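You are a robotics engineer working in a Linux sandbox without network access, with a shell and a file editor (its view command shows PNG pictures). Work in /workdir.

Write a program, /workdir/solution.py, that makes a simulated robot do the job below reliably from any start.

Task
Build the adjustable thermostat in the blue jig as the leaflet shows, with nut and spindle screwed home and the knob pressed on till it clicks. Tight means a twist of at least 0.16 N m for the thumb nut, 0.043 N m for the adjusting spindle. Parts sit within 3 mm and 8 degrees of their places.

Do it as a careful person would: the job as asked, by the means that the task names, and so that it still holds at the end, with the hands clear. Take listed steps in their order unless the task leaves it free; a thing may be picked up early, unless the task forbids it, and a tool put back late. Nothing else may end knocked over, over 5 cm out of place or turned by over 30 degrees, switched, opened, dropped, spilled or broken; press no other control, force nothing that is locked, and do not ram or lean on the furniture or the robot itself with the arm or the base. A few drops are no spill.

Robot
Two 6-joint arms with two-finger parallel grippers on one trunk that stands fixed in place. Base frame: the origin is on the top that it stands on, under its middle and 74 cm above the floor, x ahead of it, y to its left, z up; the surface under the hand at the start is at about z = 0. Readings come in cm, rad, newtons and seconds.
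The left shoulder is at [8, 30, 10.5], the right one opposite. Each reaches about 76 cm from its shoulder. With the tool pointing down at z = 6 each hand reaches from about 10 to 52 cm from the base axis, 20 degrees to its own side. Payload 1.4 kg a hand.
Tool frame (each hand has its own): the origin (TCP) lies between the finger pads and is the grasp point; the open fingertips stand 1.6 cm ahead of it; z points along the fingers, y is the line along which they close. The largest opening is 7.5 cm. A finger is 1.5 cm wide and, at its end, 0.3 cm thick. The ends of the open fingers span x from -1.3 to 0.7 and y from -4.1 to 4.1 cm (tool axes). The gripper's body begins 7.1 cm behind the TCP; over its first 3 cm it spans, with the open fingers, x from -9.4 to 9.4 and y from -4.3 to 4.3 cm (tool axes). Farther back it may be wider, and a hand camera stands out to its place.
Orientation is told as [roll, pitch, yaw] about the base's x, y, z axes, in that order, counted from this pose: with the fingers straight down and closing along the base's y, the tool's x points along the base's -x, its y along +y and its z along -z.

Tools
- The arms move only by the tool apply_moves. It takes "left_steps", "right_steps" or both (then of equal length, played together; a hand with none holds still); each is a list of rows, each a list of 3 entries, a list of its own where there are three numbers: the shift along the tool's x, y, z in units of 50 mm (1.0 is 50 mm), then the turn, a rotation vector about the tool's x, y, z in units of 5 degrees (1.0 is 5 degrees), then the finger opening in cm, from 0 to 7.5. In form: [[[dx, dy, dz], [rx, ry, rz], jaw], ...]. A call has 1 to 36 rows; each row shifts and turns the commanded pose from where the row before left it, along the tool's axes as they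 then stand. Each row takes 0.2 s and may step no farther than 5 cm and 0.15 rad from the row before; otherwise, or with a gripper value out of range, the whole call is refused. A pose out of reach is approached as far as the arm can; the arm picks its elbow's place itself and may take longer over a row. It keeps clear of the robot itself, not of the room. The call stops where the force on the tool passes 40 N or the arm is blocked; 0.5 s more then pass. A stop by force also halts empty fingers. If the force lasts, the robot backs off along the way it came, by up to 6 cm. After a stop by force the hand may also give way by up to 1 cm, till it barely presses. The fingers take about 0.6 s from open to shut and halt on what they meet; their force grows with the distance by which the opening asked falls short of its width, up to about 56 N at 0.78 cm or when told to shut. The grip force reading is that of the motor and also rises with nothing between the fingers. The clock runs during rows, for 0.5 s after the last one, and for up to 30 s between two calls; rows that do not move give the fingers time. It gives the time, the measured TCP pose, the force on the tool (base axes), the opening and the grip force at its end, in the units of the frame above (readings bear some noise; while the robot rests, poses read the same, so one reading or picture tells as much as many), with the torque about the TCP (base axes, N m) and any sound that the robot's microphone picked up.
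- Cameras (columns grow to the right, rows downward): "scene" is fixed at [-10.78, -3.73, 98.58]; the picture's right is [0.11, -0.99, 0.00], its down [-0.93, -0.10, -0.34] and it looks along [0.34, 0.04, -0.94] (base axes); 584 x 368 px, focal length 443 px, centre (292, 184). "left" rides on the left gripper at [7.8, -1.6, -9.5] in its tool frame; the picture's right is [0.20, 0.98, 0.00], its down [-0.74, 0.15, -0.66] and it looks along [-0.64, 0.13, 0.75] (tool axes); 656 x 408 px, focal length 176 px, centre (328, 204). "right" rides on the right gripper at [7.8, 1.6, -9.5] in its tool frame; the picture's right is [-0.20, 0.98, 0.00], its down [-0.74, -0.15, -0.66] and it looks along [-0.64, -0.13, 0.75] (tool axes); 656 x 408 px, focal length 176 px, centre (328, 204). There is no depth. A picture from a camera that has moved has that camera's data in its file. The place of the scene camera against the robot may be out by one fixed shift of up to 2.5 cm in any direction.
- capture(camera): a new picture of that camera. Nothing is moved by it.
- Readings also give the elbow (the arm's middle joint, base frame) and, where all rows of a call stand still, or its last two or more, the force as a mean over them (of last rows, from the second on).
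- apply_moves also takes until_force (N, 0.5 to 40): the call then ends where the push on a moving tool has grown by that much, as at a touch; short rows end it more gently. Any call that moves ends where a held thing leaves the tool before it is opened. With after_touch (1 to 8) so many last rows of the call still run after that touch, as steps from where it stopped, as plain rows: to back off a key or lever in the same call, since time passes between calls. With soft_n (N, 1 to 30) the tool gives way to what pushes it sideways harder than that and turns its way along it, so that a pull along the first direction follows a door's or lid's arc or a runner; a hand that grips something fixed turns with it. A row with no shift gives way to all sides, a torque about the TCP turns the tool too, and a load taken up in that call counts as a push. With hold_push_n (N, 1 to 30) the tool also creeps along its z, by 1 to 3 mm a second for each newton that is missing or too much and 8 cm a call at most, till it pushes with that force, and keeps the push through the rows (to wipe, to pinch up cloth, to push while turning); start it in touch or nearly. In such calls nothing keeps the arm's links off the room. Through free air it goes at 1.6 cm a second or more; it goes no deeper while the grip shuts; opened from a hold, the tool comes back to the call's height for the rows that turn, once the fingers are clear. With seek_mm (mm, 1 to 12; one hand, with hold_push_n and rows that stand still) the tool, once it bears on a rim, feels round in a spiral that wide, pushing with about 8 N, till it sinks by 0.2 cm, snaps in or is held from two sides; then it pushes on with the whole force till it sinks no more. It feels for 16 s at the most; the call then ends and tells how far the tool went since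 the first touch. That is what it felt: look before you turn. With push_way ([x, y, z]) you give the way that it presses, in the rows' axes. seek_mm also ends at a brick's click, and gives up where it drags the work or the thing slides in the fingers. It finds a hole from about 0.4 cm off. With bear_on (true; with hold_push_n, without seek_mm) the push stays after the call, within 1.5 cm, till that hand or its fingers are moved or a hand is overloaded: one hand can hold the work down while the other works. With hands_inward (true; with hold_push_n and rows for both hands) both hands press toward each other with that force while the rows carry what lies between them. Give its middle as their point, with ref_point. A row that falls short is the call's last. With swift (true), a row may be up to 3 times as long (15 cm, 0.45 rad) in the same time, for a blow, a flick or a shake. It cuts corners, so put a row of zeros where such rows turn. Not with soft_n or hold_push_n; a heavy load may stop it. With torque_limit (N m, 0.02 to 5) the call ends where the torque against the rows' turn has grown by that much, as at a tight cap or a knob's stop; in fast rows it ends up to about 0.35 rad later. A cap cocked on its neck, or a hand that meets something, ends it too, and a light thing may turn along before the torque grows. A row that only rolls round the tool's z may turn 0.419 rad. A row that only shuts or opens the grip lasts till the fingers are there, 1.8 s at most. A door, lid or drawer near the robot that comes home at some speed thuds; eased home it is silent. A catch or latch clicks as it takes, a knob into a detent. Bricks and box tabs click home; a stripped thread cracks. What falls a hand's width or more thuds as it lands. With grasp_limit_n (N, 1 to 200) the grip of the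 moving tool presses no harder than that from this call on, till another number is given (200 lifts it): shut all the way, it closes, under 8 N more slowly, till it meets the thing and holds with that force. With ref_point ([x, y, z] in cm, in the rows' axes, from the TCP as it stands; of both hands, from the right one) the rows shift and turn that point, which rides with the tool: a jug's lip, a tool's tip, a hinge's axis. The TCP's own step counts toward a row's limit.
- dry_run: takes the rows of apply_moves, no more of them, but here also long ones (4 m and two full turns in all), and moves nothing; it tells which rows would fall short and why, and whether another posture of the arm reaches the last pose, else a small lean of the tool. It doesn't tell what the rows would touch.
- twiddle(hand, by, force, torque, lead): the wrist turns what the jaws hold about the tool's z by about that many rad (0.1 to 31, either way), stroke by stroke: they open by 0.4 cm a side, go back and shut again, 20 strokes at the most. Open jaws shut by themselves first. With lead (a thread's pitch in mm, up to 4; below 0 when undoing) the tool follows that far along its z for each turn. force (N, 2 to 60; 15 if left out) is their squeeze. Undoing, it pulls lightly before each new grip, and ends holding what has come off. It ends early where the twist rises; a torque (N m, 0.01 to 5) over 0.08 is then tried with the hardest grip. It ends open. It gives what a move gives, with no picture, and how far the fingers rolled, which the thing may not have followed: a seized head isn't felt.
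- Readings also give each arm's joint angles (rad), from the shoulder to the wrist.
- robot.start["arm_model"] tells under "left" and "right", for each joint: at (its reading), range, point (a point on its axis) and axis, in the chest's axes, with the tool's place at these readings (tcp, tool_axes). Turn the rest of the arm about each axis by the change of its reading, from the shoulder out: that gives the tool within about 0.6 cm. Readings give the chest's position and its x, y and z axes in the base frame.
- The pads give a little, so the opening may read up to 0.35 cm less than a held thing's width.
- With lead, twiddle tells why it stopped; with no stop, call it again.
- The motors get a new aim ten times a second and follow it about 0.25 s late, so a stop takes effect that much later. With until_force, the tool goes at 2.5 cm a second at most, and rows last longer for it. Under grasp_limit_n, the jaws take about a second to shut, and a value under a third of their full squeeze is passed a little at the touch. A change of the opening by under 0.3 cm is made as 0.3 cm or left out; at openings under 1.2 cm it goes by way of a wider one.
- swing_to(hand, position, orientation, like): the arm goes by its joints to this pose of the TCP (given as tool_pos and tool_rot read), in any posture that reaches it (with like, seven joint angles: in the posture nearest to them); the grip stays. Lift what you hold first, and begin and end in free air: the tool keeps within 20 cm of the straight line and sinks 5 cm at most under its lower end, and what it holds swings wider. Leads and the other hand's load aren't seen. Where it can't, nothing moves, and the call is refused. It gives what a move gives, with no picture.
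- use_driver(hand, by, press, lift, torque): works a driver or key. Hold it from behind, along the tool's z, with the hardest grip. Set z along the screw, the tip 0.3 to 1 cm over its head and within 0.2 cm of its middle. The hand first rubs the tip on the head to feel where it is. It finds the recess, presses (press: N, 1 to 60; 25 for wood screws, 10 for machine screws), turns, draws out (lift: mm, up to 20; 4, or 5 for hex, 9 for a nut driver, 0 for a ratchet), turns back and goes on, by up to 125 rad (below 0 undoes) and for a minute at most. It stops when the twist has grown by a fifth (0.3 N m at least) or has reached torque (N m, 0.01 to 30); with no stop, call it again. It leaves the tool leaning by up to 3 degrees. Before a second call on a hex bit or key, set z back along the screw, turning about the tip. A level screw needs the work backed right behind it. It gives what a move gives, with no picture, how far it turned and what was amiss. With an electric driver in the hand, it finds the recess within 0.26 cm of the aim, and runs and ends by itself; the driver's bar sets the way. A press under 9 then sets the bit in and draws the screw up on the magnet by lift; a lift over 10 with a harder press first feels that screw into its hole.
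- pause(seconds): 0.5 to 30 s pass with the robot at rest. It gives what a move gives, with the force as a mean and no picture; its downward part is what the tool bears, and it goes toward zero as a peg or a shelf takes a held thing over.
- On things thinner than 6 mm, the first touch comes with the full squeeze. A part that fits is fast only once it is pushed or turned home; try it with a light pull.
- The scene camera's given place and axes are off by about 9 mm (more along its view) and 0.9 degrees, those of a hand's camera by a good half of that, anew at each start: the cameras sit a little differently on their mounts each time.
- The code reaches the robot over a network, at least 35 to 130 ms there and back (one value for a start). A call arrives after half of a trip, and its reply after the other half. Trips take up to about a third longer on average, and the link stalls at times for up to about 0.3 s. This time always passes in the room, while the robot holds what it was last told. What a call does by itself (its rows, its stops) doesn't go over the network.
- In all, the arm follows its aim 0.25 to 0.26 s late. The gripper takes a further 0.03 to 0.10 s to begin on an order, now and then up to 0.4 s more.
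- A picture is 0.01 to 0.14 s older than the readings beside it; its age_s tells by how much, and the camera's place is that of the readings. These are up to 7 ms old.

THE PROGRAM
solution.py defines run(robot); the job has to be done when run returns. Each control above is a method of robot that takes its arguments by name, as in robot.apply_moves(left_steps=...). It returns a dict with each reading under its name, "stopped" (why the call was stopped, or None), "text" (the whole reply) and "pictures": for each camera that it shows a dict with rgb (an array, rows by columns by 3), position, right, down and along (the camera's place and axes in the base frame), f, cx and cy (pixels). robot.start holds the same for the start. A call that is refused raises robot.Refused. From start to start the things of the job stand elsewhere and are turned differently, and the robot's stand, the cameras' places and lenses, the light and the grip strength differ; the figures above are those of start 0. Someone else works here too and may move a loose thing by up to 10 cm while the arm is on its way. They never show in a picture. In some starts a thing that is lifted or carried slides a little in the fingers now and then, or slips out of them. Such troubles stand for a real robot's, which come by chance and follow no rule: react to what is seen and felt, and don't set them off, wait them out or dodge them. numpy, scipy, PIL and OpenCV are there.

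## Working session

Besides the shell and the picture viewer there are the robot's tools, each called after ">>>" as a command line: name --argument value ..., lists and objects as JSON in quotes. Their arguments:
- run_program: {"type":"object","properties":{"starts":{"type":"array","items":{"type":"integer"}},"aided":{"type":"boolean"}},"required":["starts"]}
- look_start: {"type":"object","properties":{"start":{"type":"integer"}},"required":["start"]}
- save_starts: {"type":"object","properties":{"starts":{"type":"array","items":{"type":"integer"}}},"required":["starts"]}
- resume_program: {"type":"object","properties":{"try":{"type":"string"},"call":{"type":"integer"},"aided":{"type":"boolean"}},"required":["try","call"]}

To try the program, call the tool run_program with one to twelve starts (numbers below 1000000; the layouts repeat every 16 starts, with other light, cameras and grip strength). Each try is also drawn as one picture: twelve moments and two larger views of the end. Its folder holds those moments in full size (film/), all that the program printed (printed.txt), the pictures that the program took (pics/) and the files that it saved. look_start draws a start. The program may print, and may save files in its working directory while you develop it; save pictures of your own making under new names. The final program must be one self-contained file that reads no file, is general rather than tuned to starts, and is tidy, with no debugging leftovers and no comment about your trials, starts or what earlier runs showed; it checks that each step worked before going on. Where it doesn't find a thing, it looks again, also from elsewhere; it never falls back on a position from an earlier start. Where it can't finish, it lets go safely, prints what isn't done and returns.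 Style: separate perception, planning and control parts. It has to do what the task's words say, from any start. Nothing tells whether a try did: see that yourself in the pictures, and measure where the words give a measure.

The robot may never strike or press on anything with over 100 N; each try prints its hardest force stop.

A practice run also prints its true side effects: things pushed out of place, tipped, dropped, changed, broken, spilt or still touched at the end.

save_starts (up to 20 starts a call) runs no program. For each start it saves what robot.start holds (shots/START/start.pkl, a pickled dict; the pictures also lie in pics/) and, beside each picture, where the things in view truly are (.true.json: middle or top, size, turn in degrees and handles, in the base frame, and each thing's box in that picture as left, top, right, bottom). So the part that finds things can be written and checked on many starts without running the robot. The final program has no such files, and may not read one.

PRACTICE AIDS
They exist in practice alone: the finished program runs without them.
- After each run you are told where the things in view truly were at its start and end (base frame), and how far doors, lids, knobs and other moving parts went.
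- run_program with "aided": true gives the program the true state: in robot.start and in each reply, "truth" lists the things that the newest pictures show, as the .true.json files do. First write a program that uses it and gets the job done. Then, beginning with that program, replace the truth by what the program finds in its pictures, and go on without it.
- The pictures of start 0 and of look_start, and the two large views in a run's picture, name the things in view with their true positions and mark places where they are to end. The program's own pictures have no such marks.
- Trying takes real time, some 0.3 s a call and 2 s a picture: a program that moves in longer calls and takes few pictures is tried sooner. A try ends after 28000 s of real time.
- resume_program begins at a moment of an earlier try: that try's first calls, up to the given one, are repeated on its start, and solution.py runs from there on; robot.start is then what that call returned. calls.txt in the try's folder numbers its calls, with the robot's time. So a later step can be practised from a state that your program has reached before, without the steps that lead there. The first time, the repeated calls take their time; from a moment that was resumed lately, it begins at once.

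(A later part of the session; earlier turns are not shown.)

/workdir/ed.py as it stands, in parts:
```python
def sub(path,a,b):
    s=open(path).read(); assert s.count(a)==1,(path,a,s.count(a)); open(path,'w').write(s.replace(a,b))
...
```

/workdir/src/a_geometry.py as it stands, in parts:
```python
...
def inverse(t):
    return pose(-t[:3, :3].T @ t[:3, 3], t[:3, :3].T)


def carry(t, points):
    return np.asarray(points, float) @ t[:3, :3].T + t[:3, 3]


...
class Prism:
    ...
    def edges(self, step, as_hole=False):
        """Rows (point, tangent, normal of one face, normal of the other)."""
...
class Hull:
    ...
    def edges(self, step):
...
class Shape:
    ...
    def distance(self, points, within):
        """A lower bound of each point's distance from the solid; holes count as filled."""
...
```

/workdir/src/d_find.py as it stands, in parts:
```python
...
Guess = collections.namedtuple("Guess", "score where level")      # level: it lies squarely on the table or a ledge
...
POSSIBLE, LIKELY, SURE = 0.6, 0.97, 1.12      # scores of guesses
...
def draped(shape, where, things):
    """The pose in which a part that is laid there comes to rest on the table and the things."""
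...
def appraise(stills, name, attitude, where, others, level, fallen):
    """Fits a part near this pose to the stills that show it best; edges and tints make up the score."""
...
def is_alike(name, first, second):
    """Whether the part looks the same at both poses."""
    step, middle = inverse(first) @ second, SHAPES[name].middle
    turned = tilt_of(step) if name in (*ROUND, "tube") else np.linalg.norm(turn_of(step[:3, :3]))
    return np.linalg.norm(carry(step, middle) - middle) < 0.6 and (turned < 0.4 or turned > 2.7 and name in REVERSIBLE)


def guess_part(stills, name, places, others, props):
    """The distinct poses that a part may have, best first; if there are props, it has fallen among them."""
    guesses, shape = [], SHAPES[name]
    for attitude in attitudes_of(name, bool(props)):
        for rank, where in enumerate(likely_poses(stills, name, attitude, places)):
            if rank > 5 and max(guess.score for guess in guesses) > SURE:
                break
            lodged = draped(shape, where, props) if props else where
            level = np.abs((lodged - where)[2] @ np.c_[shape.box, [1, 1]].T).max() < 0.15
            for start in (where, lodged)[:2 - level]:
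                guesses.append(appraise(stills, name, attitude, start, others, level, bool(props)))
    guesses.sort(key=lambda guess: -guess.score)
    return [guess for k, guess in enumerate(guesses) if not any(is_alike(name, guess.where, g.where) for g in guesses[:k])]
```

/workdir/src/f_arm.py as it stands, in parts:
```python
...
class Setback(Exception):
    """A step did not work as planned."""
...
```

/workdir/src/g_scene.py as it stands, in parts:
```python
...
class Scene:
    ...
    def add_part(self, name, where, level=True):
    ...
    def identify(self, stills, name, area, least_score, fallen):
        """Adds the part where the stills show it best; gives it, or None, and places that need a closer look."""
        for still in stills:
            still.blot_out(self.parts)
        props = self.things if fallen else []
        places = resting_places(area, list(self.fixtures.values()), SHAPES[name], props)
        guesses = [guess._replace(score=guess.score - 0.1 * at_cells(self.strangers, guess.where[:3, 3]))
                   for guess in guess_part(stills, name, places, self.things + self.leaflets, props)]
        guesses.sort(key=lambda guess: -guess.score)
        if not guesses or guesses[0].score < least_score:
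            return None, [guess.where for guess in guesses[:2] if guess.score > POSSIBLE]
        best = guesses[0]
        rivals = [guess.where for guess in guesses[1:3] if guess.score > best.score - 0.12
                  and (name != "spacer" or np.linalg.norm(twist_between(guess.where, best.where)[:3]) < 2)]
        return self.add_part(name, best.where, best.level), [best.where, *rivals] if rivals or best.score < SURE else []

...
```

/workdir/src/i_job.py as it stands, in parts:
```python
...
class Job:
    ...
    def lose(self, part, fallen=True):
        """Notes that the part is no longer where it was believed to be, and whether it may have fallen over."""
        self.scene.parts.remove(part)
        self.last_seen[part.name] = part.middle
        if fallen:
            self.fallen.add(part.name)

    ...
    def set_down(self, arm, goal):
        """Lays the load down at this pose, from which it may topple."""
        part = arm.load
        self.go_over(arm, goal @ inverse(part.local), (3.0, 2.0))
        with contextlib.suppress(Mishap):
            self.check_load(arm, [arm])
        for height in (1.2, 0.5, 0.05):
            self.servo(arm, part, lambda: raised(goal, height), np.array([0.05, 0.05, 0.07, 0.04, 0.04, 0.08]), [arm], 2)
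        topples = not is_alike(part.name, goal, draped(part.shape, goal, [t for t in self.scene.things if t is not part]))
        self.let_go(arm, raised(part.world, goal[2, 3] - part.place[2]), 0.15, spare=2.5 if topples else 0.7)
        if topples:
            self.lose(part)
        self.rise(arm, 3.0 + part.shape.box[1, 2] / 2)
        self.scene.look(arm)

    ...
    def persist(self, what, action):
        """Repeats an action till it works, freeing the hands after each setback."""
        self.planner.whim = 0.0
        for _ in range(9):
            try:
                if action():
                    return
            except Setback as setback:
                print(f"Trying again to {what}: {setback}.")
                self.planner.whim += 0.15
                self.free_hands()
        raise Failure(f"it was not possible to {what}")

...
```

```bash
cd /workdir && cat harness.py && cat sol_full.py && cat sol_right.py && cat ed.py build.py && cat src/b_models.py
```

```text
"""Development only: logging, overlays, checkpoints."""
import sys,os,pickle,time,json,glob,traceback
sys.path[:0]=['/workdir/src','/workdir']
import i_job
from i_job import *
np.set_printoptions(precision=2,suppress=True,linewidth=200)
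T0=time.time()
class Proxy:
    def __init__(s,robot,calls=0): s.__dict__.update(robot=robot,calls=calls,start=robot.start,Refused=robot.Refused,truth={},last=robot.start); s.note(robot.start)
    def note(s,r):
        tr=r.get('truth') or []
        if isinstance(tr,dict): tr=tr.get('things',[])
        s.now=tr
        for t in tr:
            k=(t['name'],)+(tuple(np.round(t['centre'][:2])) if 'spacer' in t['name'] else ()); s.truth[k]=t
    def __getattr__(s,name):
        f=getattr(s.robot,name)
        def g(**k):
            s.calls+=1; r=f(**k); s.note(r)
            if 'time' in r: s.last=r
            if name not in('capture','dry_run'):
                if r.get('stopped') or any(w in r['text'].lower() for w in ('short','click','crack','thud','sound','hear')):
                    log('TEXT',name,r.get('stopped'),[l for l in r['text'].split('\n') if l and not l.startswith(('left_','right_','chest','time'))],[k for k in r if k not in s.start and k!='truth'])
            return r
        return g
ROBOT=[None]; LOG=[None]
def log(*a,loud=False):
    if LOG[0] is None: LOG[0]=open('log.txt','w')
    r=ROBOT[0]; line=f"[{r.calls if r else 0} {time.time()-T0:.0f}s] "+' '.join(f'{x:.2f}' if isinstance(x,float) else str(x) for x in a)
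    print(line,file=LOG[0],flush=True)
    if loud: print(line)
SH={**{k:v for k,v in SHAPES.items()},'f0':FINGERS[0],'f1':FINGERS[1]}; SHID={id(v):k for k,v in SH.items()}
class P(pickle.Pickler):
    def persistent_id(s,o):
        if isinstance(o,Proxy): return 'robot'
        if isinstance(o,Shape): return SHID.get(id(o))
class U(pickle.Unpickler):
    def persistent_load(s,k): return ROBOT[0] if k=='robot' else SH[k]
def save(name,o):
    with open(name,'wb') as f: P(f).dump(o)
def load(name):
    with open(name,'rb') as f: return U(f).load()
def overlay(c,focus=None,s=3,half=(75,60),dots=True):
    cs=c if isinstance(c,list) else [c]
    v=cs[0].view; im=cv2.resize(v.rgb[:,:,::-1].astype('u1'),None,fx=s,fy=s,interpolation=cv2.INTER_CUBIC)
    for c in cs if dots else []:
      for p,o,k,cl,u in zip(c.pixels,c.offsets,c.contrast,c.clear,c.usable):
        if not u: continue
        col=(0,255,0) if (abs(o)<.8 and k>9) else (0,0,255)
        if not cl: col=(255,255,0) if col[1] else (255,0,255)
        cv2.circle(im,tuple(int(x) for x in ((p+.5)*s*16-8)),9,col,-1,cv2.LINE_AA,4)
    if focus is not None:
        x,y=np.clip(v.project(focus)[0],half,v.size-half).astype(int); im=im[(y-half[1])*s:(y+half[1])*s,(x-half[0])*s:(x+half[0])*s]
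    return np.ascontiguousarray(im[::-1,::-1])
FOCUS=[None]; N=[0]
def safely(hook,*a,**k):
    try: hook(*a,**k)
    except Exception: log('HOOKERROR',traceback.format_exc()[-300:])
def wrap_method(cls,name,after=None,before=None):
    f=getattr(cls,name)
    def g(self,*a,**k):
        if before: safely(before,self,*a,**k)
        t=time.time(); r=f(self,*a,**k)
        if after: safely(after,self,r,time.time()-t,*a,**k)
        return r
    setattr(cls,name,g)
def sig(b,f): return np.sqrt(np.diag(b.of(f)))*[10,10,10,1e3,1e3,1e3]
MM=np.array([10,10,10,1e3,1e3,1e3])
def V(t): return '['+' '.join(f'{x:.1f}' for x in t[:3])+'|'+' '.join(f'{x:.0f}' for x in t[3:])+']'
def after_fit(s,fit,dt,views,*a,**k):
    N[0]+=1; p=FOCUS[0] if FOCUS[0] in s.parts else None; os.makedirs('dbg',exist_ok=True)
    ims=[overlay(cs,p.middle,4) if p else overlay(cs,None,2) for v in views for cs in [[c for c in fit.contours if c.view is v]]]
    im=np.hstack(ims); cv2.putText(im,f'{N[0]} {p.name if p else ""}',(4,16),0,.6,(0,255,255),1); cv2.imwrite(f'dbg/{N[0]:04d}.jpg',im,[1,88])
    txt=' '.join(f'{b.name[:5]}={fit.match(b,faint=b is p):.2f}/{fit.seen(b,faint=b is p):.0f}' for b in ([p,s.fixtures['jig']] if p else list(s.fixtures.values())) if fit.seen(b,faint=True))
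    hands=' '.join(a.side[0]+V(fit.moved[a.hand]*MM) for a in s.rig.arms if a.hand in fit.moved)
    if p and p in [a.load for a in s.rig.arms]: txt+=' '+truth_miss(p,s)
    log(f'  look{N[0]}',txt,hands,*(['part',V(twist_between(CFG['was'],p.local)*MM),'sig',V(sig(s.belief,p))] if p else []))
    JOB[0] and watch_stack(JOB[0])
JOB=[None]; LASTT={}
def watch_stack(job):
    for p in job.stack:
        if p.name=='spacer': continue
        for t in ROBOT[0].now:
            if NAMES.get(t['name'])==p.name:
                now=np.r_[t['centre'],0 if p.name in ROUND else t['yaw'],t['tilt']]; old=LASTT.setdefault(p.name,now)
                if (np.abs(now-old)>[.15,.15,.15,1.5,1.5]).any(): log('MOVED',p.name,old,'->',now); LASTT[p.name]=now
def before_fit(s,views,*a,**k):
    once=CFG.pop('once',None); CFG['was']=FOCUS[0] and FOCUS[0].local
    if CFG.get('keep') or once:
        os.makedirs('dbg',exist_ok=True)
        for v in views: v.__dict__.pop('tints',None); v.__dict__.pop('ridges',None)
        save(f'dbg/{N[0]+1:04d}{once or ""}.pkl',(s,views,FOCUS[0]))
CFG={}
def instrument():
    wrap_method(Scene,'fit',after_fit,before_fit)
    wrap_method(Scene,'fit_fingers',lambda s,r,dt,arm:log('fingers',arm.side,arm.gap,r,arm.camera.local[:3,3],sig(s.belief,arm.camera).round(1)))
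    st={}
    wrap_method(Arm,'settle',lambda s,r,dt,frame,goal,tol,*a:log('  settle',r,ROBOT[0].calls-st['n'],V(st['m']),'->',V(miss_of(frame,goal)*MM)),lambda s,frame,goal,*a:st.update(n=ROBOT[0].calls,m=miss_of(frame,goal)*MM))
    wrap_method(Arm,'shut',lambda s,r,dt,f:log('shut',s.gap,ROBOT[0].last[s.side+'_grasp_force']))
    wrap_method(Planner,'route',lambda s,r,dt,arm,goal,*a,**k:log('route',arm.side,len(r or ''),f'{dt:.1f}s',arm.hand_pose(goal)[:3,3].round(1)))
    wrap_method(Planner,'viewpoint',lambda s,r,dt,arm,target,*a,**k:log('viewpoint',arm.side,f'{dt:.1f}s',target.mean(0),None if r is None else (arm.hand_pose(r[-1])@arm.camera.local)[:3,3]-target.mean(0)))
    def tr(s,r,dt,part,*a,**k):
        r,direct=r; start=part.world
        log('transfer',part.name,start[:3,3],f'{dt:.1f}s',st.pop('asked',0),st.pop('no',0),*([None] if r is None else ['direct' if direct else f'RELAY {r.goal[:3,3]} tilt {np.degrees(tilt_of(r.goal)):.0f}',r.merit,r.arm.side,'contact',carry(r.hold,[0,0,TIP]),'toolz',(start@r.hold)[:3,2],'toolx',(start@r.hold)[:3,0],(r.goal@r.hold)[:3,0]]))
    wrap_method(Planner,'move_for',tr)
    wrap_method(Arm,'objection',lambda s,r,dt,p:r and len(p)!=12 and log('objection',len(p),r[:230]))
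    def pl(s,r,dt,step,**k):
        if not CFG.get('pulses'): return
        I=lambda v:' '.join(f'{x*1e3:5.1f}' for x in v); l=ROBOT[0].last
        log('      pulse',I(step),'|',I(s.q-st['q']),'| dz',I(s.dead_zone[(step>0).astype(int),np.arange(6)]/DEAD_ZONE/1e3),l[s.side+'_ft_force'])
    wrap_method(Arm,'_pulse',pl,lambda s,step:st.update(q=s.q.copy()))
    wrap_method(Job,'pick',lambda s,r,dt,part,way:log('PICKED',part.name,way.arm.side,way.arm.gap,near_truth(part)),lambda s,part,*a,**k:FOCUS.__setitem__(0,part))
    def rl(s,r,dt,part,views,fit,*a):
        if r is not fit: log('RELOCATE',part.name,len(views),f'{fit.match(part,faint=True):.2f} -> {r.match(part,faint=True):.2f}/{r.seen(part,faint=True)}',V(twist_between(st['rl'],part.local)*MM),truth_miss(part,s))
    wrap_method(Scene,'relocate',rl,lambda s,part,*a:st.update(rl=part.local))
    def me(s,fit,dt,part,where,views):
        FOCUS[0]=part; st['me']=f'{fit.match(part,faint=True):.2f}/{fit.seen(part,faint=True)}x{len(views)}'; st['mv']=views
        cv2.imwrite(f'dbg/{N[0]:04d}m.jpg',np.hstack([overlay(c,part.middle,4,(50,50)) for c in fit.contours]),[1,88])
    wrap_method(Scene,'measure',me)
    def ex(s,r,dt,part,*a):
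        step=next(x for x in STEPS[len(s.stack)::-1] if x.name==part.name)
        log('EXAMINE',part.name,st['me'],f'{r:.2f}',V(twist_between(s.on_guide(step,step.seat),part.world)*MM),f'tilt {np.degrees(tilt_of(inverse(s.foot)@part.world)):.1f}',near_truth(part))
        for v in st['mv']: v.__dict__.pop('tints',None); v.__dict__.pop('ridges',None)
        save(f'dbg/{N[0]:04d}exam.pkl',(s.scene,st['mv'],part))
    wrap_method(Job,'examine',ex)
    wrap_method(Job,'lower',lambda s,r,dt,arm,step,*a:log('LOWER',step.name,r,f'{s.height_of(arm.load)-step.release:.2f}'))
    wrap_method(Planner,'way_out',lambda s,r,dt,arm:log('WAYOUT',arm.side,r is not None,arm.hand.place))
    def idn(s,r,dt,stills,name,*a):
        if a[2]: keep_stills(f'fallen_{ROBOT[0].calls}_{name}.pkl',s,stills,name,a[0],r[0])
        log('IDENT',name,len(stills),f'{dt:.1f}s',[f'{g.score:.2f}' for g in st['g'][:3]],len(r[1]),*([r[0].place,f'{np.degrees(yaw_of(r[0].world)):.0f}/{np.degrees(tilt_of(r[0].world)):.0f}',near_truth(r[0],True)] if r[0] else [None]))
    wrap_method(Scene,'identify',idn)
    import g_scene; gp=g_scene.guess_part
    def gp2(*a): st['g']=gp(*a); return st['g']
    g_scene.guess_part=gp2
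    def fs(s,r,dt,views,*a):
        log('SCENERY',r,f'{dt:.1f}s',{n:f.place[:2] for n,f in s.fixtures.items()},[(l.place[:2],int(np.degrees(yaw_of(l.world)))) for l in s.leaflets])
    wrap_method(Scene,'find_scenery',fs,lambda s,views,*a:save('scenery.pkl',(s,views)))
    def ns(s,r,dt,stills):
        out=[]
        for x in stills:
            x=copy.copy(x); x.__dict__.pop('tints'); x.__dict__.pop('untold'); out.append(x)
        save('stills.pkl',(s,out,ROBOT[0].truth))
    wrap_method(Scene,'note_strangers',ns)
    wrap_method(Job,'fit_part',None,lambda s,step:JOB.__setitem__(0,s))
    wrap_method(Job,'wind',lambda s,r,dt,arm,th,c,idle,stride:log('WIND',r,stride,f'h {s.height_of(s.stack[-1]):.2f}',st.pop('tw'),near_truth(s.stack[-1])),lambda *a:st.update(tw=[]))
    wrap_method(Arm,'trace',lambda s,r,dt,c:st.get('tw',[]).append(r))
    wrap_method(Arm,'push',lambda s,r,dt,p,f,q:log('PUSH',f,ROBOT[0].last[s.side+'_ft_force'],s.load.place,near_truth(s.load)))
    def co(s,r,dt,step):
        log('DONE',step.name,near_truth(s.stack[-1]),near_truth(s.stack[0])); checkpoint(s,len(s.stack))
    wrap_method(Job,'carry_out',co)
    wrap_method(Job,'take_stock',lambda s,r,dt:checkpoint(s,0))
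    def fh(s):
        if sys.exc_info()[1] and sys.exc_info()[1] is not st.get('exc'):
            st['exc']=sys.exc_info()[1]; log('RECOVER',sys.exc_info()[1],near_truth(FOCUS[0]) if FOCUS[0] else ''); checkpoint(s,f'r{ROBOT[0].calls}')
    wrap_method(Job,'free_hands',None,fh)
    wrap_method(Job,'check_load',None,lambda *a:CFG.update(once='load'))
    def al(arm,hand):
        r=al0(arm,hand); q=arm.posture(hand)[0]
        if JOB[0]: print(f'{JOB[0].planner._arm_room(arm,q[None],[PARKED])[0]:.2f}',int(r),*q.round(3),file=open('allowed.txt','a'))
        return r
    al0=Planner._is_allowed; Planner._is_allowed=staticmethod(al)
    wrap_method(Arm,'may_take',lambda s,r,dt,q:st.update(asked=st.get('asked',0)+1,no=st.get('no',0)+(not r)))
def keep_stills(path,s,stills,name,area,part):
    out=[]
    for x in stills:
        x=copy.copy(x); x.__dict__.pop('tints'); x.__dict__.pop('untold'); out.append(x)
    save(path,(s,out,ROBOT[0].truth,name,area,part))
def truth_miss(part,scene):
    ts=[t for t in ROBOT[0].now if NAMES.get(t['name'])==part.name]
    if not ts: return ''
    t=min(ts,key=lambda t:np.linalg.norm(part.middle-t['centre'])); d=t['centre']-part.middle
    return 'HELD[%.0f %.0f %.0f|%.0f/%.0f]'%(*d*10,t['tilt'],np.degrees(tilt_of(part.world)))
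def near_truth(part,all=False):
    r=ROBOT[0]; ts=[t for t in (r.truth.values() if all else r.now) if NAMES.get(t['name'])==part.name]
    if not ts: return 'unseen'
    t=min(ts,key=lambda t:np.linalg.norm(part.middle-t['centre'])); return f"T{t['centre']} {t['yaw']:.0f}/{t['tilt']:.0f} z{t['foot_top_z']}"
NAMES={'thermostat bracket':'bracket','bimetal strip':'bimetal','ceramic push pin':'pin','ceramic spacer':'spacer','copper contact blade':'copper','brass contact blade':'brass','steel bridge':'bridge','washer':'washer','red stop ring':'ring','thumb nut':'nut','adjusting spindle':'spindle','black knob':'knob','square ceramic tube':'tube'}
def truth_pose(t):
    n=NAMES[t['name']]; c=np.array(t['centre'],float); y=np.radians(t['yaw'])
    if n=='spindle' and t['tilt']>45: return pose([c[0],c[1],.9],y)@pose(rotation=[0,-np.pi/2,0])@pose([0,0,-2.34])
    return pose([c[0],c[1],1.4 if n=='brass' and t['foot_top_z'][0]>.5 else t['foot_top_z'][0]],y)@pose([-SHAPES[n].middle[0],0,0])
def start(robot,**cfg):
    CFG.update(cfg); instrument(); ROBOT[0]=Proxy(robot); return ROBOT[0]
def checkpoint(job,name):
    save(f'ck_{name}.pkl',(job,ROBOT[0].calls,ROBOT[0].truth)); log('CHECKPOINT',name,'call',ROBOT[0].calls)
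def resume(path):
    job,ROBOT[0].__dict__['calls'],ROBOT[0].__dict__['truth']=load(path); return job
def add_truth_parts(job,truth):
    jig=job.scene.fixtures['jig']; p=jig.place
    true=np.array([27.5 if p[0]>25 else 22.5,np.round((p[1]-1)/5)*5+1,0]); fix=jig.world@inverse(pose(true,-np.pi/2))
    for t in truth.values():
        if t['name'] in NAMES:
            part=job.scene.add_part(NAMES[t['name']],fix@truth_pose(t))
    return fix
def tell(r,side):
    log('REPLY',{k.replace(side+'_',''):v for k,v in r.items() if (k.startswith(side) and 'elbow' not in k) or k in('stopped','time','sound')})
    log('TEXT',' / '.join(l for l in r['text'].split('\n') if not l.startswith(('left_','right_','chest','time')))[:900])
def truths(job,*names):
    r=ROBOT[0]; log('TRUTH',[(NAMES[t['name']],t['centre'],t['yaw'],t['tilt'],t['foot_top_z']) for t in r.now if NAMES.get(t['name']) in names])
import sys; sys.path.insert(0,'/workdir')
from harness import *
def run(robot):
    robot=start(robot); job=Job(robot)
    try:
        job.set_up(); job.take_stock()
        for step in STEPS[:NSTEPS]: job.carry_out(step)
    except Exception: log(traceback.format_exc()[-600:],loud=True)
    log('END',len(job.stack),[f'{a.backlash*1e3:.1f}' for a in job.rig.arms],loud=True)
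    job.withdraw()
NSTEPS=15
import sys; sys.path.insert(0,'/workdir')
from harness import *
def tumble(job,name,rng):
    part=job.locate(name); pl=job.planner; job.park(*job.rig.arms); pl.stances={}; way=None
    rel=[(r,t) for r,t in releases_for(name) if t>1.2]
    rel.sort(key=lambda x:-round(x[1]/1.5)+rng.uniform(0,.5))
    for rest,t in rel:
        if not grips_between(name,levelling(part.world),levelling(rest),True): continue
        near=job.foot[:3,3]+rng.normal(0,8,3)
        way=next(filter(None,(pl._transfer(part,part.world,s,2.0,True) for s in pl.free_spots(part,rest,near))),None)
        if way: break
    if not way: log('NOWAY',name); return
    log('TUMBLING',name,f'tilt {np.degrees(tilt_of(rest)):.0f} -> {np.degrees(t):.0f}',way.goal[:3,3],way.merit,way.arm.side)
    job.pick(part,way); job.set_down(way.arm,way.goal); job.fallen.add(name)
def recover(job,name):
    step=next(s for s in STEPS if s.name==name); part=job.locate(name)
    log('FOUND',name,part.middle.round(1),f'{np.degrees(tilt_of(part.world)):.0f}',near_truth(part,True))
    x={'pin':2.0,'knob':0.7,'bracket':0}.get(name,STUD_X)
    goal,rise=job.foot@pose((x,0,step.release)),max(step.clear, STUD_TOP) + 1.0 - step.release
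    job.park(*job.rig.arms); way,direct=job.planner.move_for(part,goal,rise)
    if not way: raise Setback('no grip')
    job.pick(part,way)
    if not direct: job.set_down(way.arm,way.goal); return False
    job.go_over(way.arm,way.goal@inverse(part.local),(5.0,4.0,3.0)); job.check_load(way.arm,[way.arm])
    log('RIGHTED',name,near_truth(part),f'{np.degrees(tilt_of(part.world)):.0f}')
    for spot in job.planner.free_spots(part,np.eye(4),np.array([38,25*(1 if way.arm.side=='left' else -1),0])):
        job.planner.stances={}
        st=job.planner._stance(way.arm,Grip(0,inverse(part.local),way.width),part,spot,2.0)
        if st: job.set_down(way.arm,st[1]); return True
    job.free_hands(); return True
LISTS={27.5:{1:('bridge','pin','nut','copper'),11:('brass','bracket','knob','tube')},22.5:{1:('bimetal','tube','knob','bracket'),11:('copper','nut','bimetal','bridge','pin')}}
def run(robot):
    robot=start(robot); job=Job(robot); JOB[0]=job; rng=np.random.default_rng(3)
    job.set_up(); job.take_stock(); n=int(os.getcwd().split('start')[-1])
    for name in {1:('bridge','pin','nut','copper'),2:('brass','bracket','knob','tube'),3:('bimetal','tube','knob','bracket'),4:('copper','nut','bimetal','bridge','pin')}[n]:
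        try:
            job.persist('tumble',lambda:tumble(job,name,rng) or True); checkpoint(job,name)
            job.persist('recover '+name,lambda:recover(job,name))
        except Exception: log('FAILED',name,traceback.format_exc()[-300:]); job.free_hands()
    job.withdraw()
def sub(path,a,b):
    s=open(path).read(); assert s.count(a)==1,(path,a,s.count(a)); open(path,'w').write(s.replace(a,b))
def between(path,a,b,new):
    s=open(path).read(); i=s.index(a); j=s.index(b,i) if b else len(s); open(path,'w').write(s[:i]+new+s[j:])
A,B,C,D,E_,F,G,H,I=('src/'+n+'.py' for n in 'a_geometry b_models c_fit d_find e_kinematics f_arm g_scene h_plan i_job'.split())
"""Joins src/*.py into one file."""
import glob,re,sys
out=[]
for f in sorted(glob.glob('/workdir/src/[a-i]_*.py')):
    t=open(f).read()
    t=re.sub(r'^from [a-i]_\w+ import \*\n','',t,flags=re.M)
    out.append(t.strip('\n'))
open(sys.argv[1] if len(sys.argv)>1 else '/workdir/final.py','w').write('\n\n\n'.join(out)+'\n')
from a_geometry import *
# =============================================================================
# Geometry: the kit and the hand
# =============================================================================
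# The fixtures' x runs to the robot's right, their y away from it.  A part's z
# is its axis in the finished thermostat, and its x points from stud to post.

PLATE = 0.12          # thickness of the three blades
SPACER = 0.62         # height of a ceramic spacer
JIG_FLOOR = 1.9       # height of the pocket's floor
STUD_X, STUD_TOP, PAD_TOP, POST_TOP = -2.1, 4.2, 0.5, 2.76
CUP_X, CUP_TOP, BUSH_X, BUSH_TOP = 4.1, 0.7, 2.8, 0.7
BOARD_TOP, PEG_SEAT, RAIL_TOP, RACK_FLOOR = 1.6, 2.4, 1.4, 0.48
BOARD_PEGS = ((-4.4, -6.0), (0.0, -6.0), (4.4, -6.0), (-4.4, -1.2), (4.4, -1.2))
SPINDLE_HOLE = (4.4, 3.6)
TIP, TIP_NEAR, TIP_FAR = 1.6, 0.74, -0.37      # the finger's end, in the tool frame


def screws(x, y, z):
    return [disc(side * x, y, 0.345, z, z + 0.04, "screw") for side in (1, -1)]


def peg(x, y, seat, spigot):
    return [disc(x, y, seat, BOARD_TOP, PEG_SEAT, "green"), disc(x, y, spigot, PEG_SEAT, 2.66, "green")]


def blade(paint, hole, arm, tail=None):
    pieces = [square(0, 0, 0.9, 0, PLATE, paint, [square(0, 0, hole, 0, PLATE)]), taper(0.9, *arm, 0, PLATE, paint)]
    return pieces + ([taper(-3.0, -0.9, tail, tail, 0, PLATE, paint)] if tail else [])


def annulus(paint, radius, bore, height):
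    return [disc(0, 0, radius, 0, height, paint, [disc(0, 0, bore, 0, height)])]


def finger(side):
    """One finger; y counts from its pad.  Sections are (z, near x, far x, inner y, outer y)."""
    sections = ((TIP, TIP_NEAR, TIP_FAR, 0.0, 0.28), (-1.1, 0.75, -2.78, 0.067, 0.75),
                (-5.47, 0.75, -6.0, 0.356, 2.57), (-6.1, 0.75, -7.7, 0.42, 2.58))
    rings = [[(near, side * inner, z), (far, side * inner, z), (far, side * outer, z), (near, side * outer, z)]
             for z, near, far, inner, outer in sections]
    faces = [(0, 1, 2, 3), (4, 5, 6, 7), (0, 1, 5, 4), (1, 2, 6, 5), (2, 3, 7, 6), (3, 0, 4, 7)]
    return Shape([Hull(a + b, faces, "hand") for a, b in zip(rings, rings[1:])], 0.15)


SHAPES = {name: Shape(pieces, step) for name, step, pieces in (
    ("jig", 0.12, [block(-6.3, 6.3, -2.6, 2.6, 0, 2.19, "blue", [block(-3.765, 3.765, -1.16, 1.16, JIG_FLOOR, 2.19)]),
                   disc(-4.3, -1.9, 0.49, 2.19, 2.21, "white"), *screws(5.41, 0, 2.19)]),
    ("board", 0.15, [block(-6.6, 6.6, -8.2, 8.2, 0, BOARD_TOP, "green",
                           [square(-4.4, 3.6, 0.475, 0.6, BOARD_TOP), disc(*SPINDLE_HOLE, 0.345, 0.6, BOARD_TOP),
                            disc(0, -1.1, 0.26, 0.9, BOARD_TOP)]),
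                     *(piece for place in BOARD_PEGS[:3] for piece in peg(*place, 0.845, 0.565)),
                     *peg(*BOARD_PEGS[3], 0.5, 0.23), *peg(*BOARD_PEGS[4], 0.7, 0.25), *screws(5.6, 7.22, BOARD_TOP)]),
    ("rack", 0.15, [block(-4.4, 4.4, -8.8, 8.8, 0, RACK_FLOOR, "green"), *screws(3.6, 0, RACK_FLOOR),
                    *(block(x - 0.2, x + 0.2, -8.6, 8.6, RACK_FLOOR, RAIL_TOP - 0.02, "green") for x in (-1.5, 1.5))]),
    ("bracket", 0.08, [block(-3.7, 3.7, -1.1, 1.1, 0, 0.29, "steel"), block(-3.2, 0.58, -1.0, 1.0, 0.29, PAD_TOP, "steel"),
                       square(STUD_X, 0, 0.245, PAD_TOP, 2.9, "steel"), disc(STUD_X, 0, 0.25, 2.9, 4.02, "steel"),
                       disc(STUD_X, 0, 0.25, 4.02, STUD_TOP - 0.03, "steel", top=0.15),
                       block(2.96, 3.65, -0.6, 0.6, 0.29, POST_TOP, "steel"), disc(3.3, 0, 0.2, POST_TOP, 3.29, "steel"),
                       disc(3.3, 0, 0.2, 3.29, 3.44, "steel", top=0.11)]),
    ("bimetal", 0.08, blade("zinc", 0.3, (4.6, 0.65, 0.55))
     + [disc(CUP_X, 0, 0.4, PLATE, CUP_TOP, "zinc", [disc(CUP_X, 0, 0.28, 0.2, CUP_TOP)])]),
    ("copper", 0.08, blade("copper", 0.473, (3.5, 0.455, 0.352), 0.325) + [disc(3.1, 0, 0.2, PLATE, 0.39, "steel")]),
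    ("brass", 0.08, blade("brass", 0.473, (4.4, 0.455, 0.26), 0.405) + [disc(3.1, 0, 0.2, -0.27, 0, "steel")]),
    ("bridge", 0.08, [block(-1.0, 6.0, -0.9, 0.9, 0, 0.19, "steel",
                            [square(0, 0, 0.3, 0, 0.19), disc(5.4, 0, 0.25, 0, 0.19), disc(BUSH_X, 0, 0.33, 0, 0.19)]),
                      disc(BUSH_X, 0, 0.65, 0.19, BUSH_TOP, "brass", [disc(BUSH_X, 0, 0.41, 0.19, BUSH_TOP)])]),
    ("spacer", 0.08, annulus("white", 1.105, 0.665, SPACER)),
    ("washer", 0.06, annulus("steel", 0.705, 0.32, 0.17)),
    ("ring", 0.08, annulus("red", 1.21, 0.39, 0.42)),
    ("nut", 0.08, [disc(0, 0, 0.6, 0, 0.3, "brass", [disc(0, 0, 0.3, 0, 0.3)]),
                   disc(0, 0, 1.19, 0.3, 1.19, "brass", [disc(0, 0, 0.3, 0.3, 1.19)])]),
    ("pin", 0.05, [disc(0, 0, 0.198, 0, 1.27, "white")]),
    ("tube", 0.06, [square(0, 0, 0.425, 0, 2.08, "white", [square(0, 0, 0.286, 0, 2.08)])]),
    ("knob", 0.08, [disc(0, 0, 1.28, 0, 1.4, "black", [disc(0, 0, 0.39, 0, 1.4)]),
                    disc(0, 0, 1.28, 1.4, 1.7, "table", top=1.06)]),      # its top shines like the table
    ("spindle", 0.08, [disc(0, 0, 0.28, 0, 1.0, "steel"), disc(0, 0, 0.5, 1.0, 2.0, "steel"),
                       disc(0, 0, 0.9, 2.0, 3.0, "steel"), disc(0, 0, 0.3, 3.0, 4.5, "steel"),
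                       disc(0, 0, 0.3, 4.5, 4.68, "steel", top=0.15)]),
    ("palm", 2.0, [block(-9.6, 1.0, -6.3, 6.3, -7.6, -6.1, "hand"), block(-9.4, 0.4, -4.7, 4.7, -10.2, -7.6, "hand"),
                   disc(-4.5, 0, 3.3, -20.0, -10.2, "hand")]),
    ("stalk", 1.5, [block(6.9, 9.9, -3.0, 3.0, -12.0, -8.8, "hand"), block(-1.0, 6.9, -2.0, 2.0, -16.0, -10.5, "hand")]),
    ("leaflet", 3.0, [Hull([(x, y, z) for x in (-21.5, 21.5) for y, z in ((0, 0), (13.0, 27.0), (20.0, 0))],
                           [(0, 1, 2), (3, 4, 5), (0, 1, 4, 3), (1, 2, 5, 4), (2, 0, 3, 5)], "white")]),
    ("link", 3.0, [disc(0, 0, 4.2, -3.0, 30.0, "hand")]),
    ("foot", 3.0, [block(-5.0, 6.0, -5.5, 5.5, 0, 14.0, "hand")]),
    ("trunk", 3.0, [disc(0, 0, 5.0, 0, 4.5, "hand"), disc(0, 0, 4.0, 4.5, 60.0, "hand")]),
)}
FINGERS = (finger(1), finger(-1))
ROUND = ("spacer", "washer", "ring", "nut", "pin", "knob", "spindle")
PLATES = ("bimetal", "copper", "brass", "bridge")
REVERSIBLE = ("spacer", "washer", "ring", "pin", "tube")
ATTITUDES = {"upright": (0, 0, 0), "lying": (0, np.pi / 2, 0), "flipped": (np.pi, 0, 0),
             "left": (-np.pi / 2, 0, 0), "right": (np.pi / 2, 0, 0)}
# The round mark (x and radius) that tells one face of a part from the other.
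MARKS = {"nut": (0, 0.6), "knob": (0, 0.39), "copper": (3.1, 0.2), "brass": (3.1, 0.2), "bimetal": (CUP_X, 0.4),
         "bridge": (BUSH_X, 0.65)}
# How else a part may lie after a fall.
TUMBLES = {"bracket": ["left", "right"], "nut": ["flipped", "lying"], "knob": ["flipped", "lying"], "pin": ["lying"],
           "tube": ["lying"], **{name: ["flipped"] for name in PLATES}}
```

```bash
cd /workdir && cat src/a_geometry.py
```

```text
"""Builds the adjustable thermostat in the blue jig.

Lengths are in cm, angles in rad, forces in N.  The file has four parts:
geometry (poses and solid models), perception (finding and measuring things in
pictures), control (moving the soft arms exactly) and planning (what to do).
"""
import collections
import contextlib
import copy
import functools
import itertools

import cv2
import numpy as np
from scipy.optimize import linprog
from scipy.spatial import cKDTree
from scipy.spatial.transform import Rotation
from scipy.special import ndtr

# =============================================================================
# Geometry: poses
# =============================================================================

UP = np.array([0.0, 0.0, 1.0])
TOOL_DOWN = np.diag([-1.0, 1.0, -1.0])


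def unit(v):
    v = np.asarray(v, float)
    return v / np.maximum(np.linalg.norm(v, axis=-1, keepdims=True), 1e-12)


def turn(vector):
    """Rotation matrix of a rotation vector."""
    return cv2.Rodrigues(np.asarray(vector, float))[0]


def turn_of(matrix):
    """Rotation vector of a rotation matrix."""
    return Rotation.from_matrix(matrix).as_rotvec()


def pose(place=(0, 0, 0), rotation=None):
    """4x4 pose from a place and a rotation matrix, rotation vector or yaw."""
    result = np.eye(4)
    result[:3, 3] = place
    if rotation is not None:
        rotation = np.asarray(rotation, float)
        if rotation.ndim == 0:
            rotation = rotation * UP
        result[:3, :3] = rotation if rotation.ndim == 2 else turn(rotation)
    return result


def inverse(t):
    return pose(-t[:3, :3].T @ t[:3, 3], t[:3, :3].T)


def carry(t, points):
    return np.asarray(points, float) @ t[:3, :3].T + t[:3, 3]


def carry_all(poses, points):
    return points @ np.swapaxes(poses[..., :3, :3], -1, -2) + poses[..., None, :3, 3]


def twist_between(a, b):
    """Shift and turn, in the axes of a, that lead from pose a to pose b."""
    step = inverse(a) @ b
    return np.r_[step[:3, 3], turn_of(step[:3, :3])]


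def twist_rates(t):
    """The twist of a frame that rides at this pose on another, for each unit of the other's twist."""
    rates = np.eye(6)
    rates[:3, 3:] = np.cross(np.eye(3), t[:3, 3]).T
    return np.kron(np.eye(2), t[:3, :3].T) @ rates


def yaw_of(t):
    return np.arctan2(t[1, 0], t[0, 0])


def tilt_of(t):
    return np.arccos(np.clip(t[2, 2], -1, 1))


def wrap(angle, period=2 * np.pi):
    return (angle + period / 2) % period - period / 2


# =============================================================================
# Geometry: solid models
# =============================================================================

class Prism:
    """A convex piece along z, with holes that reach down from its top."""
    SIDES = 16

    def __init__(self, low, high, paint=None, holes=(), corners=None, centre=None, radii=None):
        self.low, self.high, self.paint, self.holes = low, high, paint, holes
        self.corners = None if corners is None else np.array(corners, float)
        self.centre = None if centre is None else np.array(centre, float)
        self.radii = radii

    def slope(self):
        return (self.radii[0] - self.radii[1]) / (self.high - self.low)

    def planes(self, as_hole=False):
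        """Rows (normal, offset) with normal . p <= offset inside."""
        rows = [[0, 0, 1, self.high], [0, 0, -1, -self.low]]
        if self.corners is not None:
            for a, b in zip(self.corners, np.roll(self.corners, -1, 0)):
                normal = unit([b[1] - a[1], a[0] - b[0]])
                rows.append([*normal, 0, normal @ a])
            return np.array(rows)
        shrink = 1.0 if as_hole else np.cos(np.pi / self.SIDES)
        for angle in np.arange(self.SIDES) * 2 * np.pi / self.SIDES:
            normal = np.array([np.cos(angle), np.sin(angle)])
            slope = self.slope() * shrink
            rows.append([*normal, slope, normal @ self.centre + self.radii[0] * shrink + slope * self.low])
        return np.array(rows)

    def edges(self, step, as_hole=False):
        """Rows (point, tangent, normal of one face, normal of the other)."""
        rows = []
        side = -1.0 if as_hole else 1.0

        def shares(length):
            count = max(2, int(length / step + 0.637))
            return (np.arange(count) + 0.5) / count

        def add(points, tangent, first, second):
            rows.append(np.hstack(np.broadcast_arrays(points, tangent, first, second)))

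        for level, (z, cap) in enumerate(((self.low, -UP), (self.high, UP))):
            if self.corners is None:
                angle = 2 * np.pi * shares(2 * np.pi * self.radii[level])
                out = np.c_[np.cos(angle), np.sin(angle), 0 * angle]
                add(np.r_[self.centre, z] + self.radii[level] * out, np.cross(UP, out), cap,
                    side * unit(out + self.slope() * UP))
                continue
            for a, b in zip(self.corners, np.roll(self.corners, -1, 0)):
                along = np.r_[b - a, 0]
                add(np.r_[a, z] + shares(np.linalg.norm(along))[:, None] * along, unit(along), cap,
                    side * np.cross(unit(along), UP))
        if self.corners is not None:
            normals = side * self.planes()[2:, :3]
            height = self.high - self.low
            for i, corner in enumerate(self.corners):
                add(np.r_[corner, self.low] + shares(height)[:, None] * height * UP, UP, normals[i], normals[i - 1])
        return np.vstack(rows)

    def outline(self, eye, step):
        """Points, tangents and normals on the two lines where a round side turns away from the eye."""
        count = max(1, int((self.high - self.low) / step + 0.637))
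        share = (np.arange(count) + 0.5) / count
        z = self.low + share * (self.high - self.low)
        radius = self.radii[0] + share * (self.radii[1] - self.radii[0])
        towards = eye[:2] - self.centre
        cosine = (radius[0] - self.slope() * (eye[2] - z[0])) / max(np.linalg.norm(towards), 1e-6)
        if abs(cosine) >= 1:
            return np.zeros((0, 9))
        rows = []
        for angle in np.arctan2(towards[1], towards[0]) + np.array([1, -1]) * np.arccos(cosine):
            out = np.array([np.cos(angle), np.sin(angle), 0])
            points = np.r_[self.centre, 0] + radius[:, None] * out + z[:, None] * UP
            rows.append(np.hstack(np.broadcast_arrays(points, unit(UP - self.slope() * out),
                                                      unit(out + self.slope() * UP))))
        return np.vstack(rows)


class Hull:
    """A convex piece given by its corners and its faces (lists of corner numbers)."""
    holes, radii = (), None

    def __init__(self, corners, faces, paint=None):
        self.corners, self.faces, self.paint = np.array(corners, float), faces, paint

    def planes(self):
        rows = []
        for face in self.faces:
            points = self.corners[list(face)]
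            normal = np.linalg.svd(points - points.mean(0))[2][2]
            normal *= np.sign(normal @ (points.mean(0) - self.corners.mean(0)))
            rows.append([*normal, (points @ normal).min()])
        return np.array(rows)

    def edges(self, step):
        rows, normals = [], self.planes()[:, :3]
        for i, j in itertools.combinations(range(len(self.faces)), 2):
            shared = sorted(set(self.faces[i]) & set(self.faces[j]))
            if len(shared) == 2:
                a, b = self.corners[shared]
                count = max(2, int(np.linalg.norm(b - a) / step + 0.637))
                points = a + ((np.arange(count) + 0.5) / count)[:, None] * (b - a)
                rows.append(np.hstack(np.broadcast_arrays(points, unit(b - a), normals[i], normals[j])))
        return np.vstack(rows)


def block(x0, x1, y0, y1, low, high, paint=None, holes=()):
    return Prism(low, high, paint, holes, corners=[(x0, y0), (x1, y0), (x1, y1), (x0, y1)])


def square(x, y, half, low, high, paint=None, holes=()):
    return block(x - half, x + half, y - half, y + half, low, high, paint, holes)


def disc(x, y, radius, low, high, paint=None, holes=(), top=None):
    return Prism(low, high, paint, holes, centre=(x, y), radii=(radius, radius if top is None else top))


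def taper(x0, x1, half0, half1, low, high, paint=None):
    return Prism(low, high, paint, corners=[(x0, -half0), (x1, -half1), (x1, half1), (x0, half0)])


def ray_span(planes, eye, rays):
    """Where rays from the eye enter and leave a convex piece, in ray lengths."""
    speed = rays @ planes[:, :3].T
    speed[np.abs(speed) < 1e-9] = 1e-9
    at = (planes[:, 3] - planes[:, :3] @ eye) / speed
    return np.where(speed < 0, at, -np.inf).max(1), np.where(speed > 0, at, np.inf).min(1)


class Shape:
    """A rigid thing made of convex pieces: gives its edges and what rays hit."""

    def __init__(self, pieces, step=0.08):
        self.pieces, self.step = pieces, step
        self.planes = [piece.planes() for piece in pieces]
        self.hole_planes = [[hole.planes(True) for hole in piece.holes] for piece in pieces]
        for holes in itertools.chain(*self.hole_planes):
            holes[:2, 3] += 1e-3
        rows, self.balls = [], []
        for piece in pieces:
            own = piece.edges(step)
            middle = (own[:, :3].min(0) + own[:, :3].max(0)) / 2
            self.balls.append((middle, np.linalg.norm(own[:, :3] - middle, axis=1).max() + step))
            rows.append(np.vstack([own] + [hole.edges(step, True) for hole in piece.holes]))
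        self.edges = np.vstack(rows)
        self.edges = self.edges[self._real_edges(self.edges)]
        self.box = np.array([self.edges[:, :3].min(0), self.edges[:, :3].max(0)])
        self.middle = self.box.mean(0)
        self.radius = np.linalg.norm(self.edges[:, :3] - self.middle, axis=1).max()

    def contains(self, points, margin=0.0):
        def within(planes, slack):
            return (points @ planes[:, :3].T <= planes[:, 3] + slack).all(1)
        result = np.zeros(len(points), bool)
        for planes, holes in zip(self.planes, self.hole_planes):
            inside = within(planes, margin)
            for hole in holes:
                inside &= ~within(hole, -margin)
            result |= inside
        return result

    def _real_edges(self, rows):
        """Drops the edges along which two pieces join flush."""
        point, first, second = rows[:, :3], rows[:, 6:9], rows[:, 9:12]
        beside_first = self.contains(point + 0.04 * first - 0.04 * second)
        beside_second = self.contains(point - 0.04 * first + 0.04 * second)
        beyond = self.contains(point + 0.04 * first + 0.04 * second)
        return ~(beside_first ^ beside_second) | (beyond & ~(beside_first & beside_second))

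    def cast(self, eye, rays):
        """Distance along each unit ray to the first hit (inf: none), and the piece hit."""
        nearest, which = np.full(len(rays), np.inf), np.full(len(rays), -1)
        for number, (middle, radius) in enumerate(self.balls):
            towards = middle - eye
            near = np.flatnonzero((rays @ towards) ** 2 > towards @ towards - radius ** 2)
            if not len(near):
                continue
            enter, leave = ray_span(self.planes[number], eye, rays[near])
            for hole in self.hole_planes[number]:
                hole_in, hole_out = ray_span(hole, eye, rays[near])
                enter = np.where((hole_in <= enter) & (enter < hole_out), hole_out, enter)
            hit = (enter < leave) & (enter > 0) & (enter < nearest[near])
            nearest[near[hit]], which[near[hit]] = enter[hit], number
        return nearest, which

    def contour(self, eye):
        """Edge samples that face the eye: rows (point, tangent, outward normal), and whether
        each lies on the outline (True) or on a crease between two visible faces."""
        towards = eye - self.edges[:, :3]
        first = (towards * self.edges[:, 6:9]).sum(1) > 0
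        second = (towards * self.edges[:, 9:12]).sum(1) > 0
        shown = first | second
        hidden_face = np.where(first[:, None], self.edges[:, 9:12], self.edges[:, 6:9])
        sides = [piece.outline(eye, self.step) for piece in self.pieces if piece.radii is not None]
        rows = np.vstack([np.c_[self.edges[:, :6], hidden_face][shown]] + sides)
        return rows, np.r_[(first ^ second)[shown], np.ones(len(rows) - shown.sum(), bool)]

    def distance(self, points, within):
        """A lower bound of each point's distance from the solid; holes count as filled."""
        result = np.full(len(points), float(within))
        for planes, (middle, radius) in zip(self.planes, self.balls):
            near = np.flatnonzero(((points - middle) ** 2).sum(1) < (radius + within) ** 2)
            if len(near):
                lengths = np.linalg.norm(planes[:, :3], axis=1)
                result[near] = np.minimum(result[near], ((points[near] @ planes[:, :3].T - planes[:, 3]) / lengths).max(1))
        return result
```

```bash
cd /workdir && cat t51.py t52.py; ls runs | tail -12; ls runs/03[12]_*/fallen_*.pkl | wc -l; df -h /workdir | tail -1
```

```text
from t50 import *
import harness, d_find, g_scene
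from t45 import R
import functools
ap=d_find.appraise
def ap2(stills,name,attitude,where,others,level,fallen):
    fits=[]; F=d_find.Fit
    def F2(*a,**k): fits.append(F(*a,**k)); return fits[-1]
    d_find.Fit=F2; g=ap(stills,name,attitude,where,others,level,fallen); d_find.Fit=F
    if getattr(d_find,'DBG',0) and fits and g.score>.7:
        f=fits[0]; p=f.contours[0].bodies[0]
        print('    ',attitude,level,p.middle.round(1),f'{np.degrees(tilt_of(p.world)):.0f} {g.score:.2f} clear {f.match(p):.2f}/{f.seen(p)} faint {f.match(p,faint=True):.2f}/{f.seen(p,faint=True)}',*([list(map(int,c.tally_mark(p))) for c in f.contours] if name in MARKS else []))
    return g
d_find.appraise=ap2
def again(f,show=True):
    s,stills,truth,name,area,part=load(f)
    if part: s.parts.remove(part)
    for p in s.things: pass
    stills=[Still(x,[*s.fixtures.values(),*s.leaflets]) for x in stills]
    for x in stills: x.blot_out(s.parts)
    t0=time.time(); places=resting_places(area,list(s.fixtures.values()),SHAPES[name],s.things)
    gs=guess_part(stills,name,places,s.things+s.leaflets,s.things)
    t=[t for t in truth.values() if NAMES.get(t['name'])==name][-1]
    if show: print(f[5:],len(stills),f"{time.time()-t0:.0f}s T{t['centre']} {t['tilt']:.0f} |",' | '.join(f"{g.score:.2f} {carry(g.where,SHAPES[name].middle).round(1)} {np.degrees(tilt_of(g.where)):.0f}" for g in gs[:3]),flush=True)
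    return s,stills,gs
if __name__=='__main__':
    for pat in sys.argv[1:]:
        for f in sorted(glob.glob(f'runs/03[12]_start*/fallen_*{pat}.pkl'),key=lambda f:(f.split('/')[1],int(f.split('_')[-2]))): again(f)
from t51 import *
d_find.DBG=1
f=sys.argv[1]; s,stills,gs=again(f)
name=f.split('_')[-1][:-4]; mid=np.array(eval(sys.argv[2])); ims=[]
for x in stills:
    c,d=x.project(mid)
    if not x.holds(c) or d<1: continue
    size=240; r=x.focal/d; sc=size/(8*r); M=np.array([[sc,0,size/2-sc*c[0]],[0,sc,size/2-sc*c[1]]]); im=cv2.warpAffine(x.rgb[:,:,::-1].astype('u1'),M,(size,size),flags=cv2.INTER_CUBIC)
    cv2.circle(im,(size//2,size//2),2,(0,0,255),-1); cv2.putText(im,f'{r:.0f} {x.sample(mid[None])[1][0]:.1f}',(2,12),0,.45,(0,255,255),1); ims.append(im)
ims=ims[-10:]; ims+=[0*ims[0]]*(-len(ims)%5); cv2.imwrite('v/m.png',np.vstack([np.hstack(ims[i:i+5]) for i in range(0,len(ims),5)]))
030_start16
030_start23
030_start25
030_start26
031_start1
031_start4
031_start6
031_start7
032_start1
032_start2
032_start3
032_start4
163
/dev/vda        252G   13G   69G  16% /
```

```bash
cd /workdir && cp -r src old/src_2010 && cat > e1.py <<'EOF'
from ed import *
sub(D,'''def guess_part(stills, name, places, others, props):''','''def rise_between(shape, first, second):
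    """How much higher or lower a part's corners are at one pose than at the other, at most."""
    return np.abs((first - second)[2] @ np.c_[shape.edges[::4, :3], np.ones(len(shape.edges[::4]))].T).max()


def settled(guess, shape, props):
    """The guess, laid flat if it all but lies on the table; else it counts less the more it floats or is sunk in."""
    flat, points = draped(shape, guess.where, []), carry(guess.where, shape.edges[:, :3])
    if rise_between(shape, flat, guess.where) < 0.3:
        return Guess(guess.score - 0.03, flat, True)
    gap = min(points[:, 2].min(), *(prop.shape.distance(carry(inverse(prop.world), points), 1.0).min() for prop in props))
    return guess._replace(score=guess.score - 0.05 - 0.4 * abs(gap))


def guess_part(stills, name, places, others, props):''')
sub(D,'''            level = np.abs((lodged - where)[2] @ np.c_[shape.box, [1, 1]].T).max() < 0.15
            for start in (where, lodged)[:2 - level]:
                guesses.append(appraise(stills, name, attitude, start, others, level, bool(props)))
''','''            level = rise_between(shape, lodged, where) < 0.15
            for start in (where, lodged)[:2 - level]:
                guess = appraise(stills, name, attitude, start, others, level, bool(props))
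                guesses.append(guess if level else settled(guess, shape, props))
''')
sub(G,'''        return self.add_part(name, best.where, best.level), [best.where, *rivals] if rivals or best.score < SURE else []''',
'''        sure = best.score > SURE and not rivals and not fallen
        return self.add_part(name, best.where, best.level), [] if sure else [best.where, *rivals]''')
sub(I,'''        topples = not is_alike(part.name, goal, draped(part.shape, goal, [t for t in self.scene.things if t is not part]))
''','''        props = [thing for thing in self.scene.things if thing is not part]
        topples = rise_between(part.shape, goal, draped(part.shape, goal, props)) > 0.12
''')
sub(I,'''        if not way:
            raise Setback(f"no grip''','''        if not way:
            if part.parent is None:
                self.lose(part, fallen=False)
            raise Setback(f"no grip''')
sub(I,'for _ in range(9):','for _ in range(12):')
EOF
python3 e1.py && (./py t51.py tube knob bridge > o1.txt 2>&1 & ./py t51.py copper bimetal nut > o2.txt 2>&1; wait); cut -c1-190 o1.txt | head -70
```

```text
Still running in the background as job /tmp/bash_jobs.1000/238f68056149 (pid 12505).
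```

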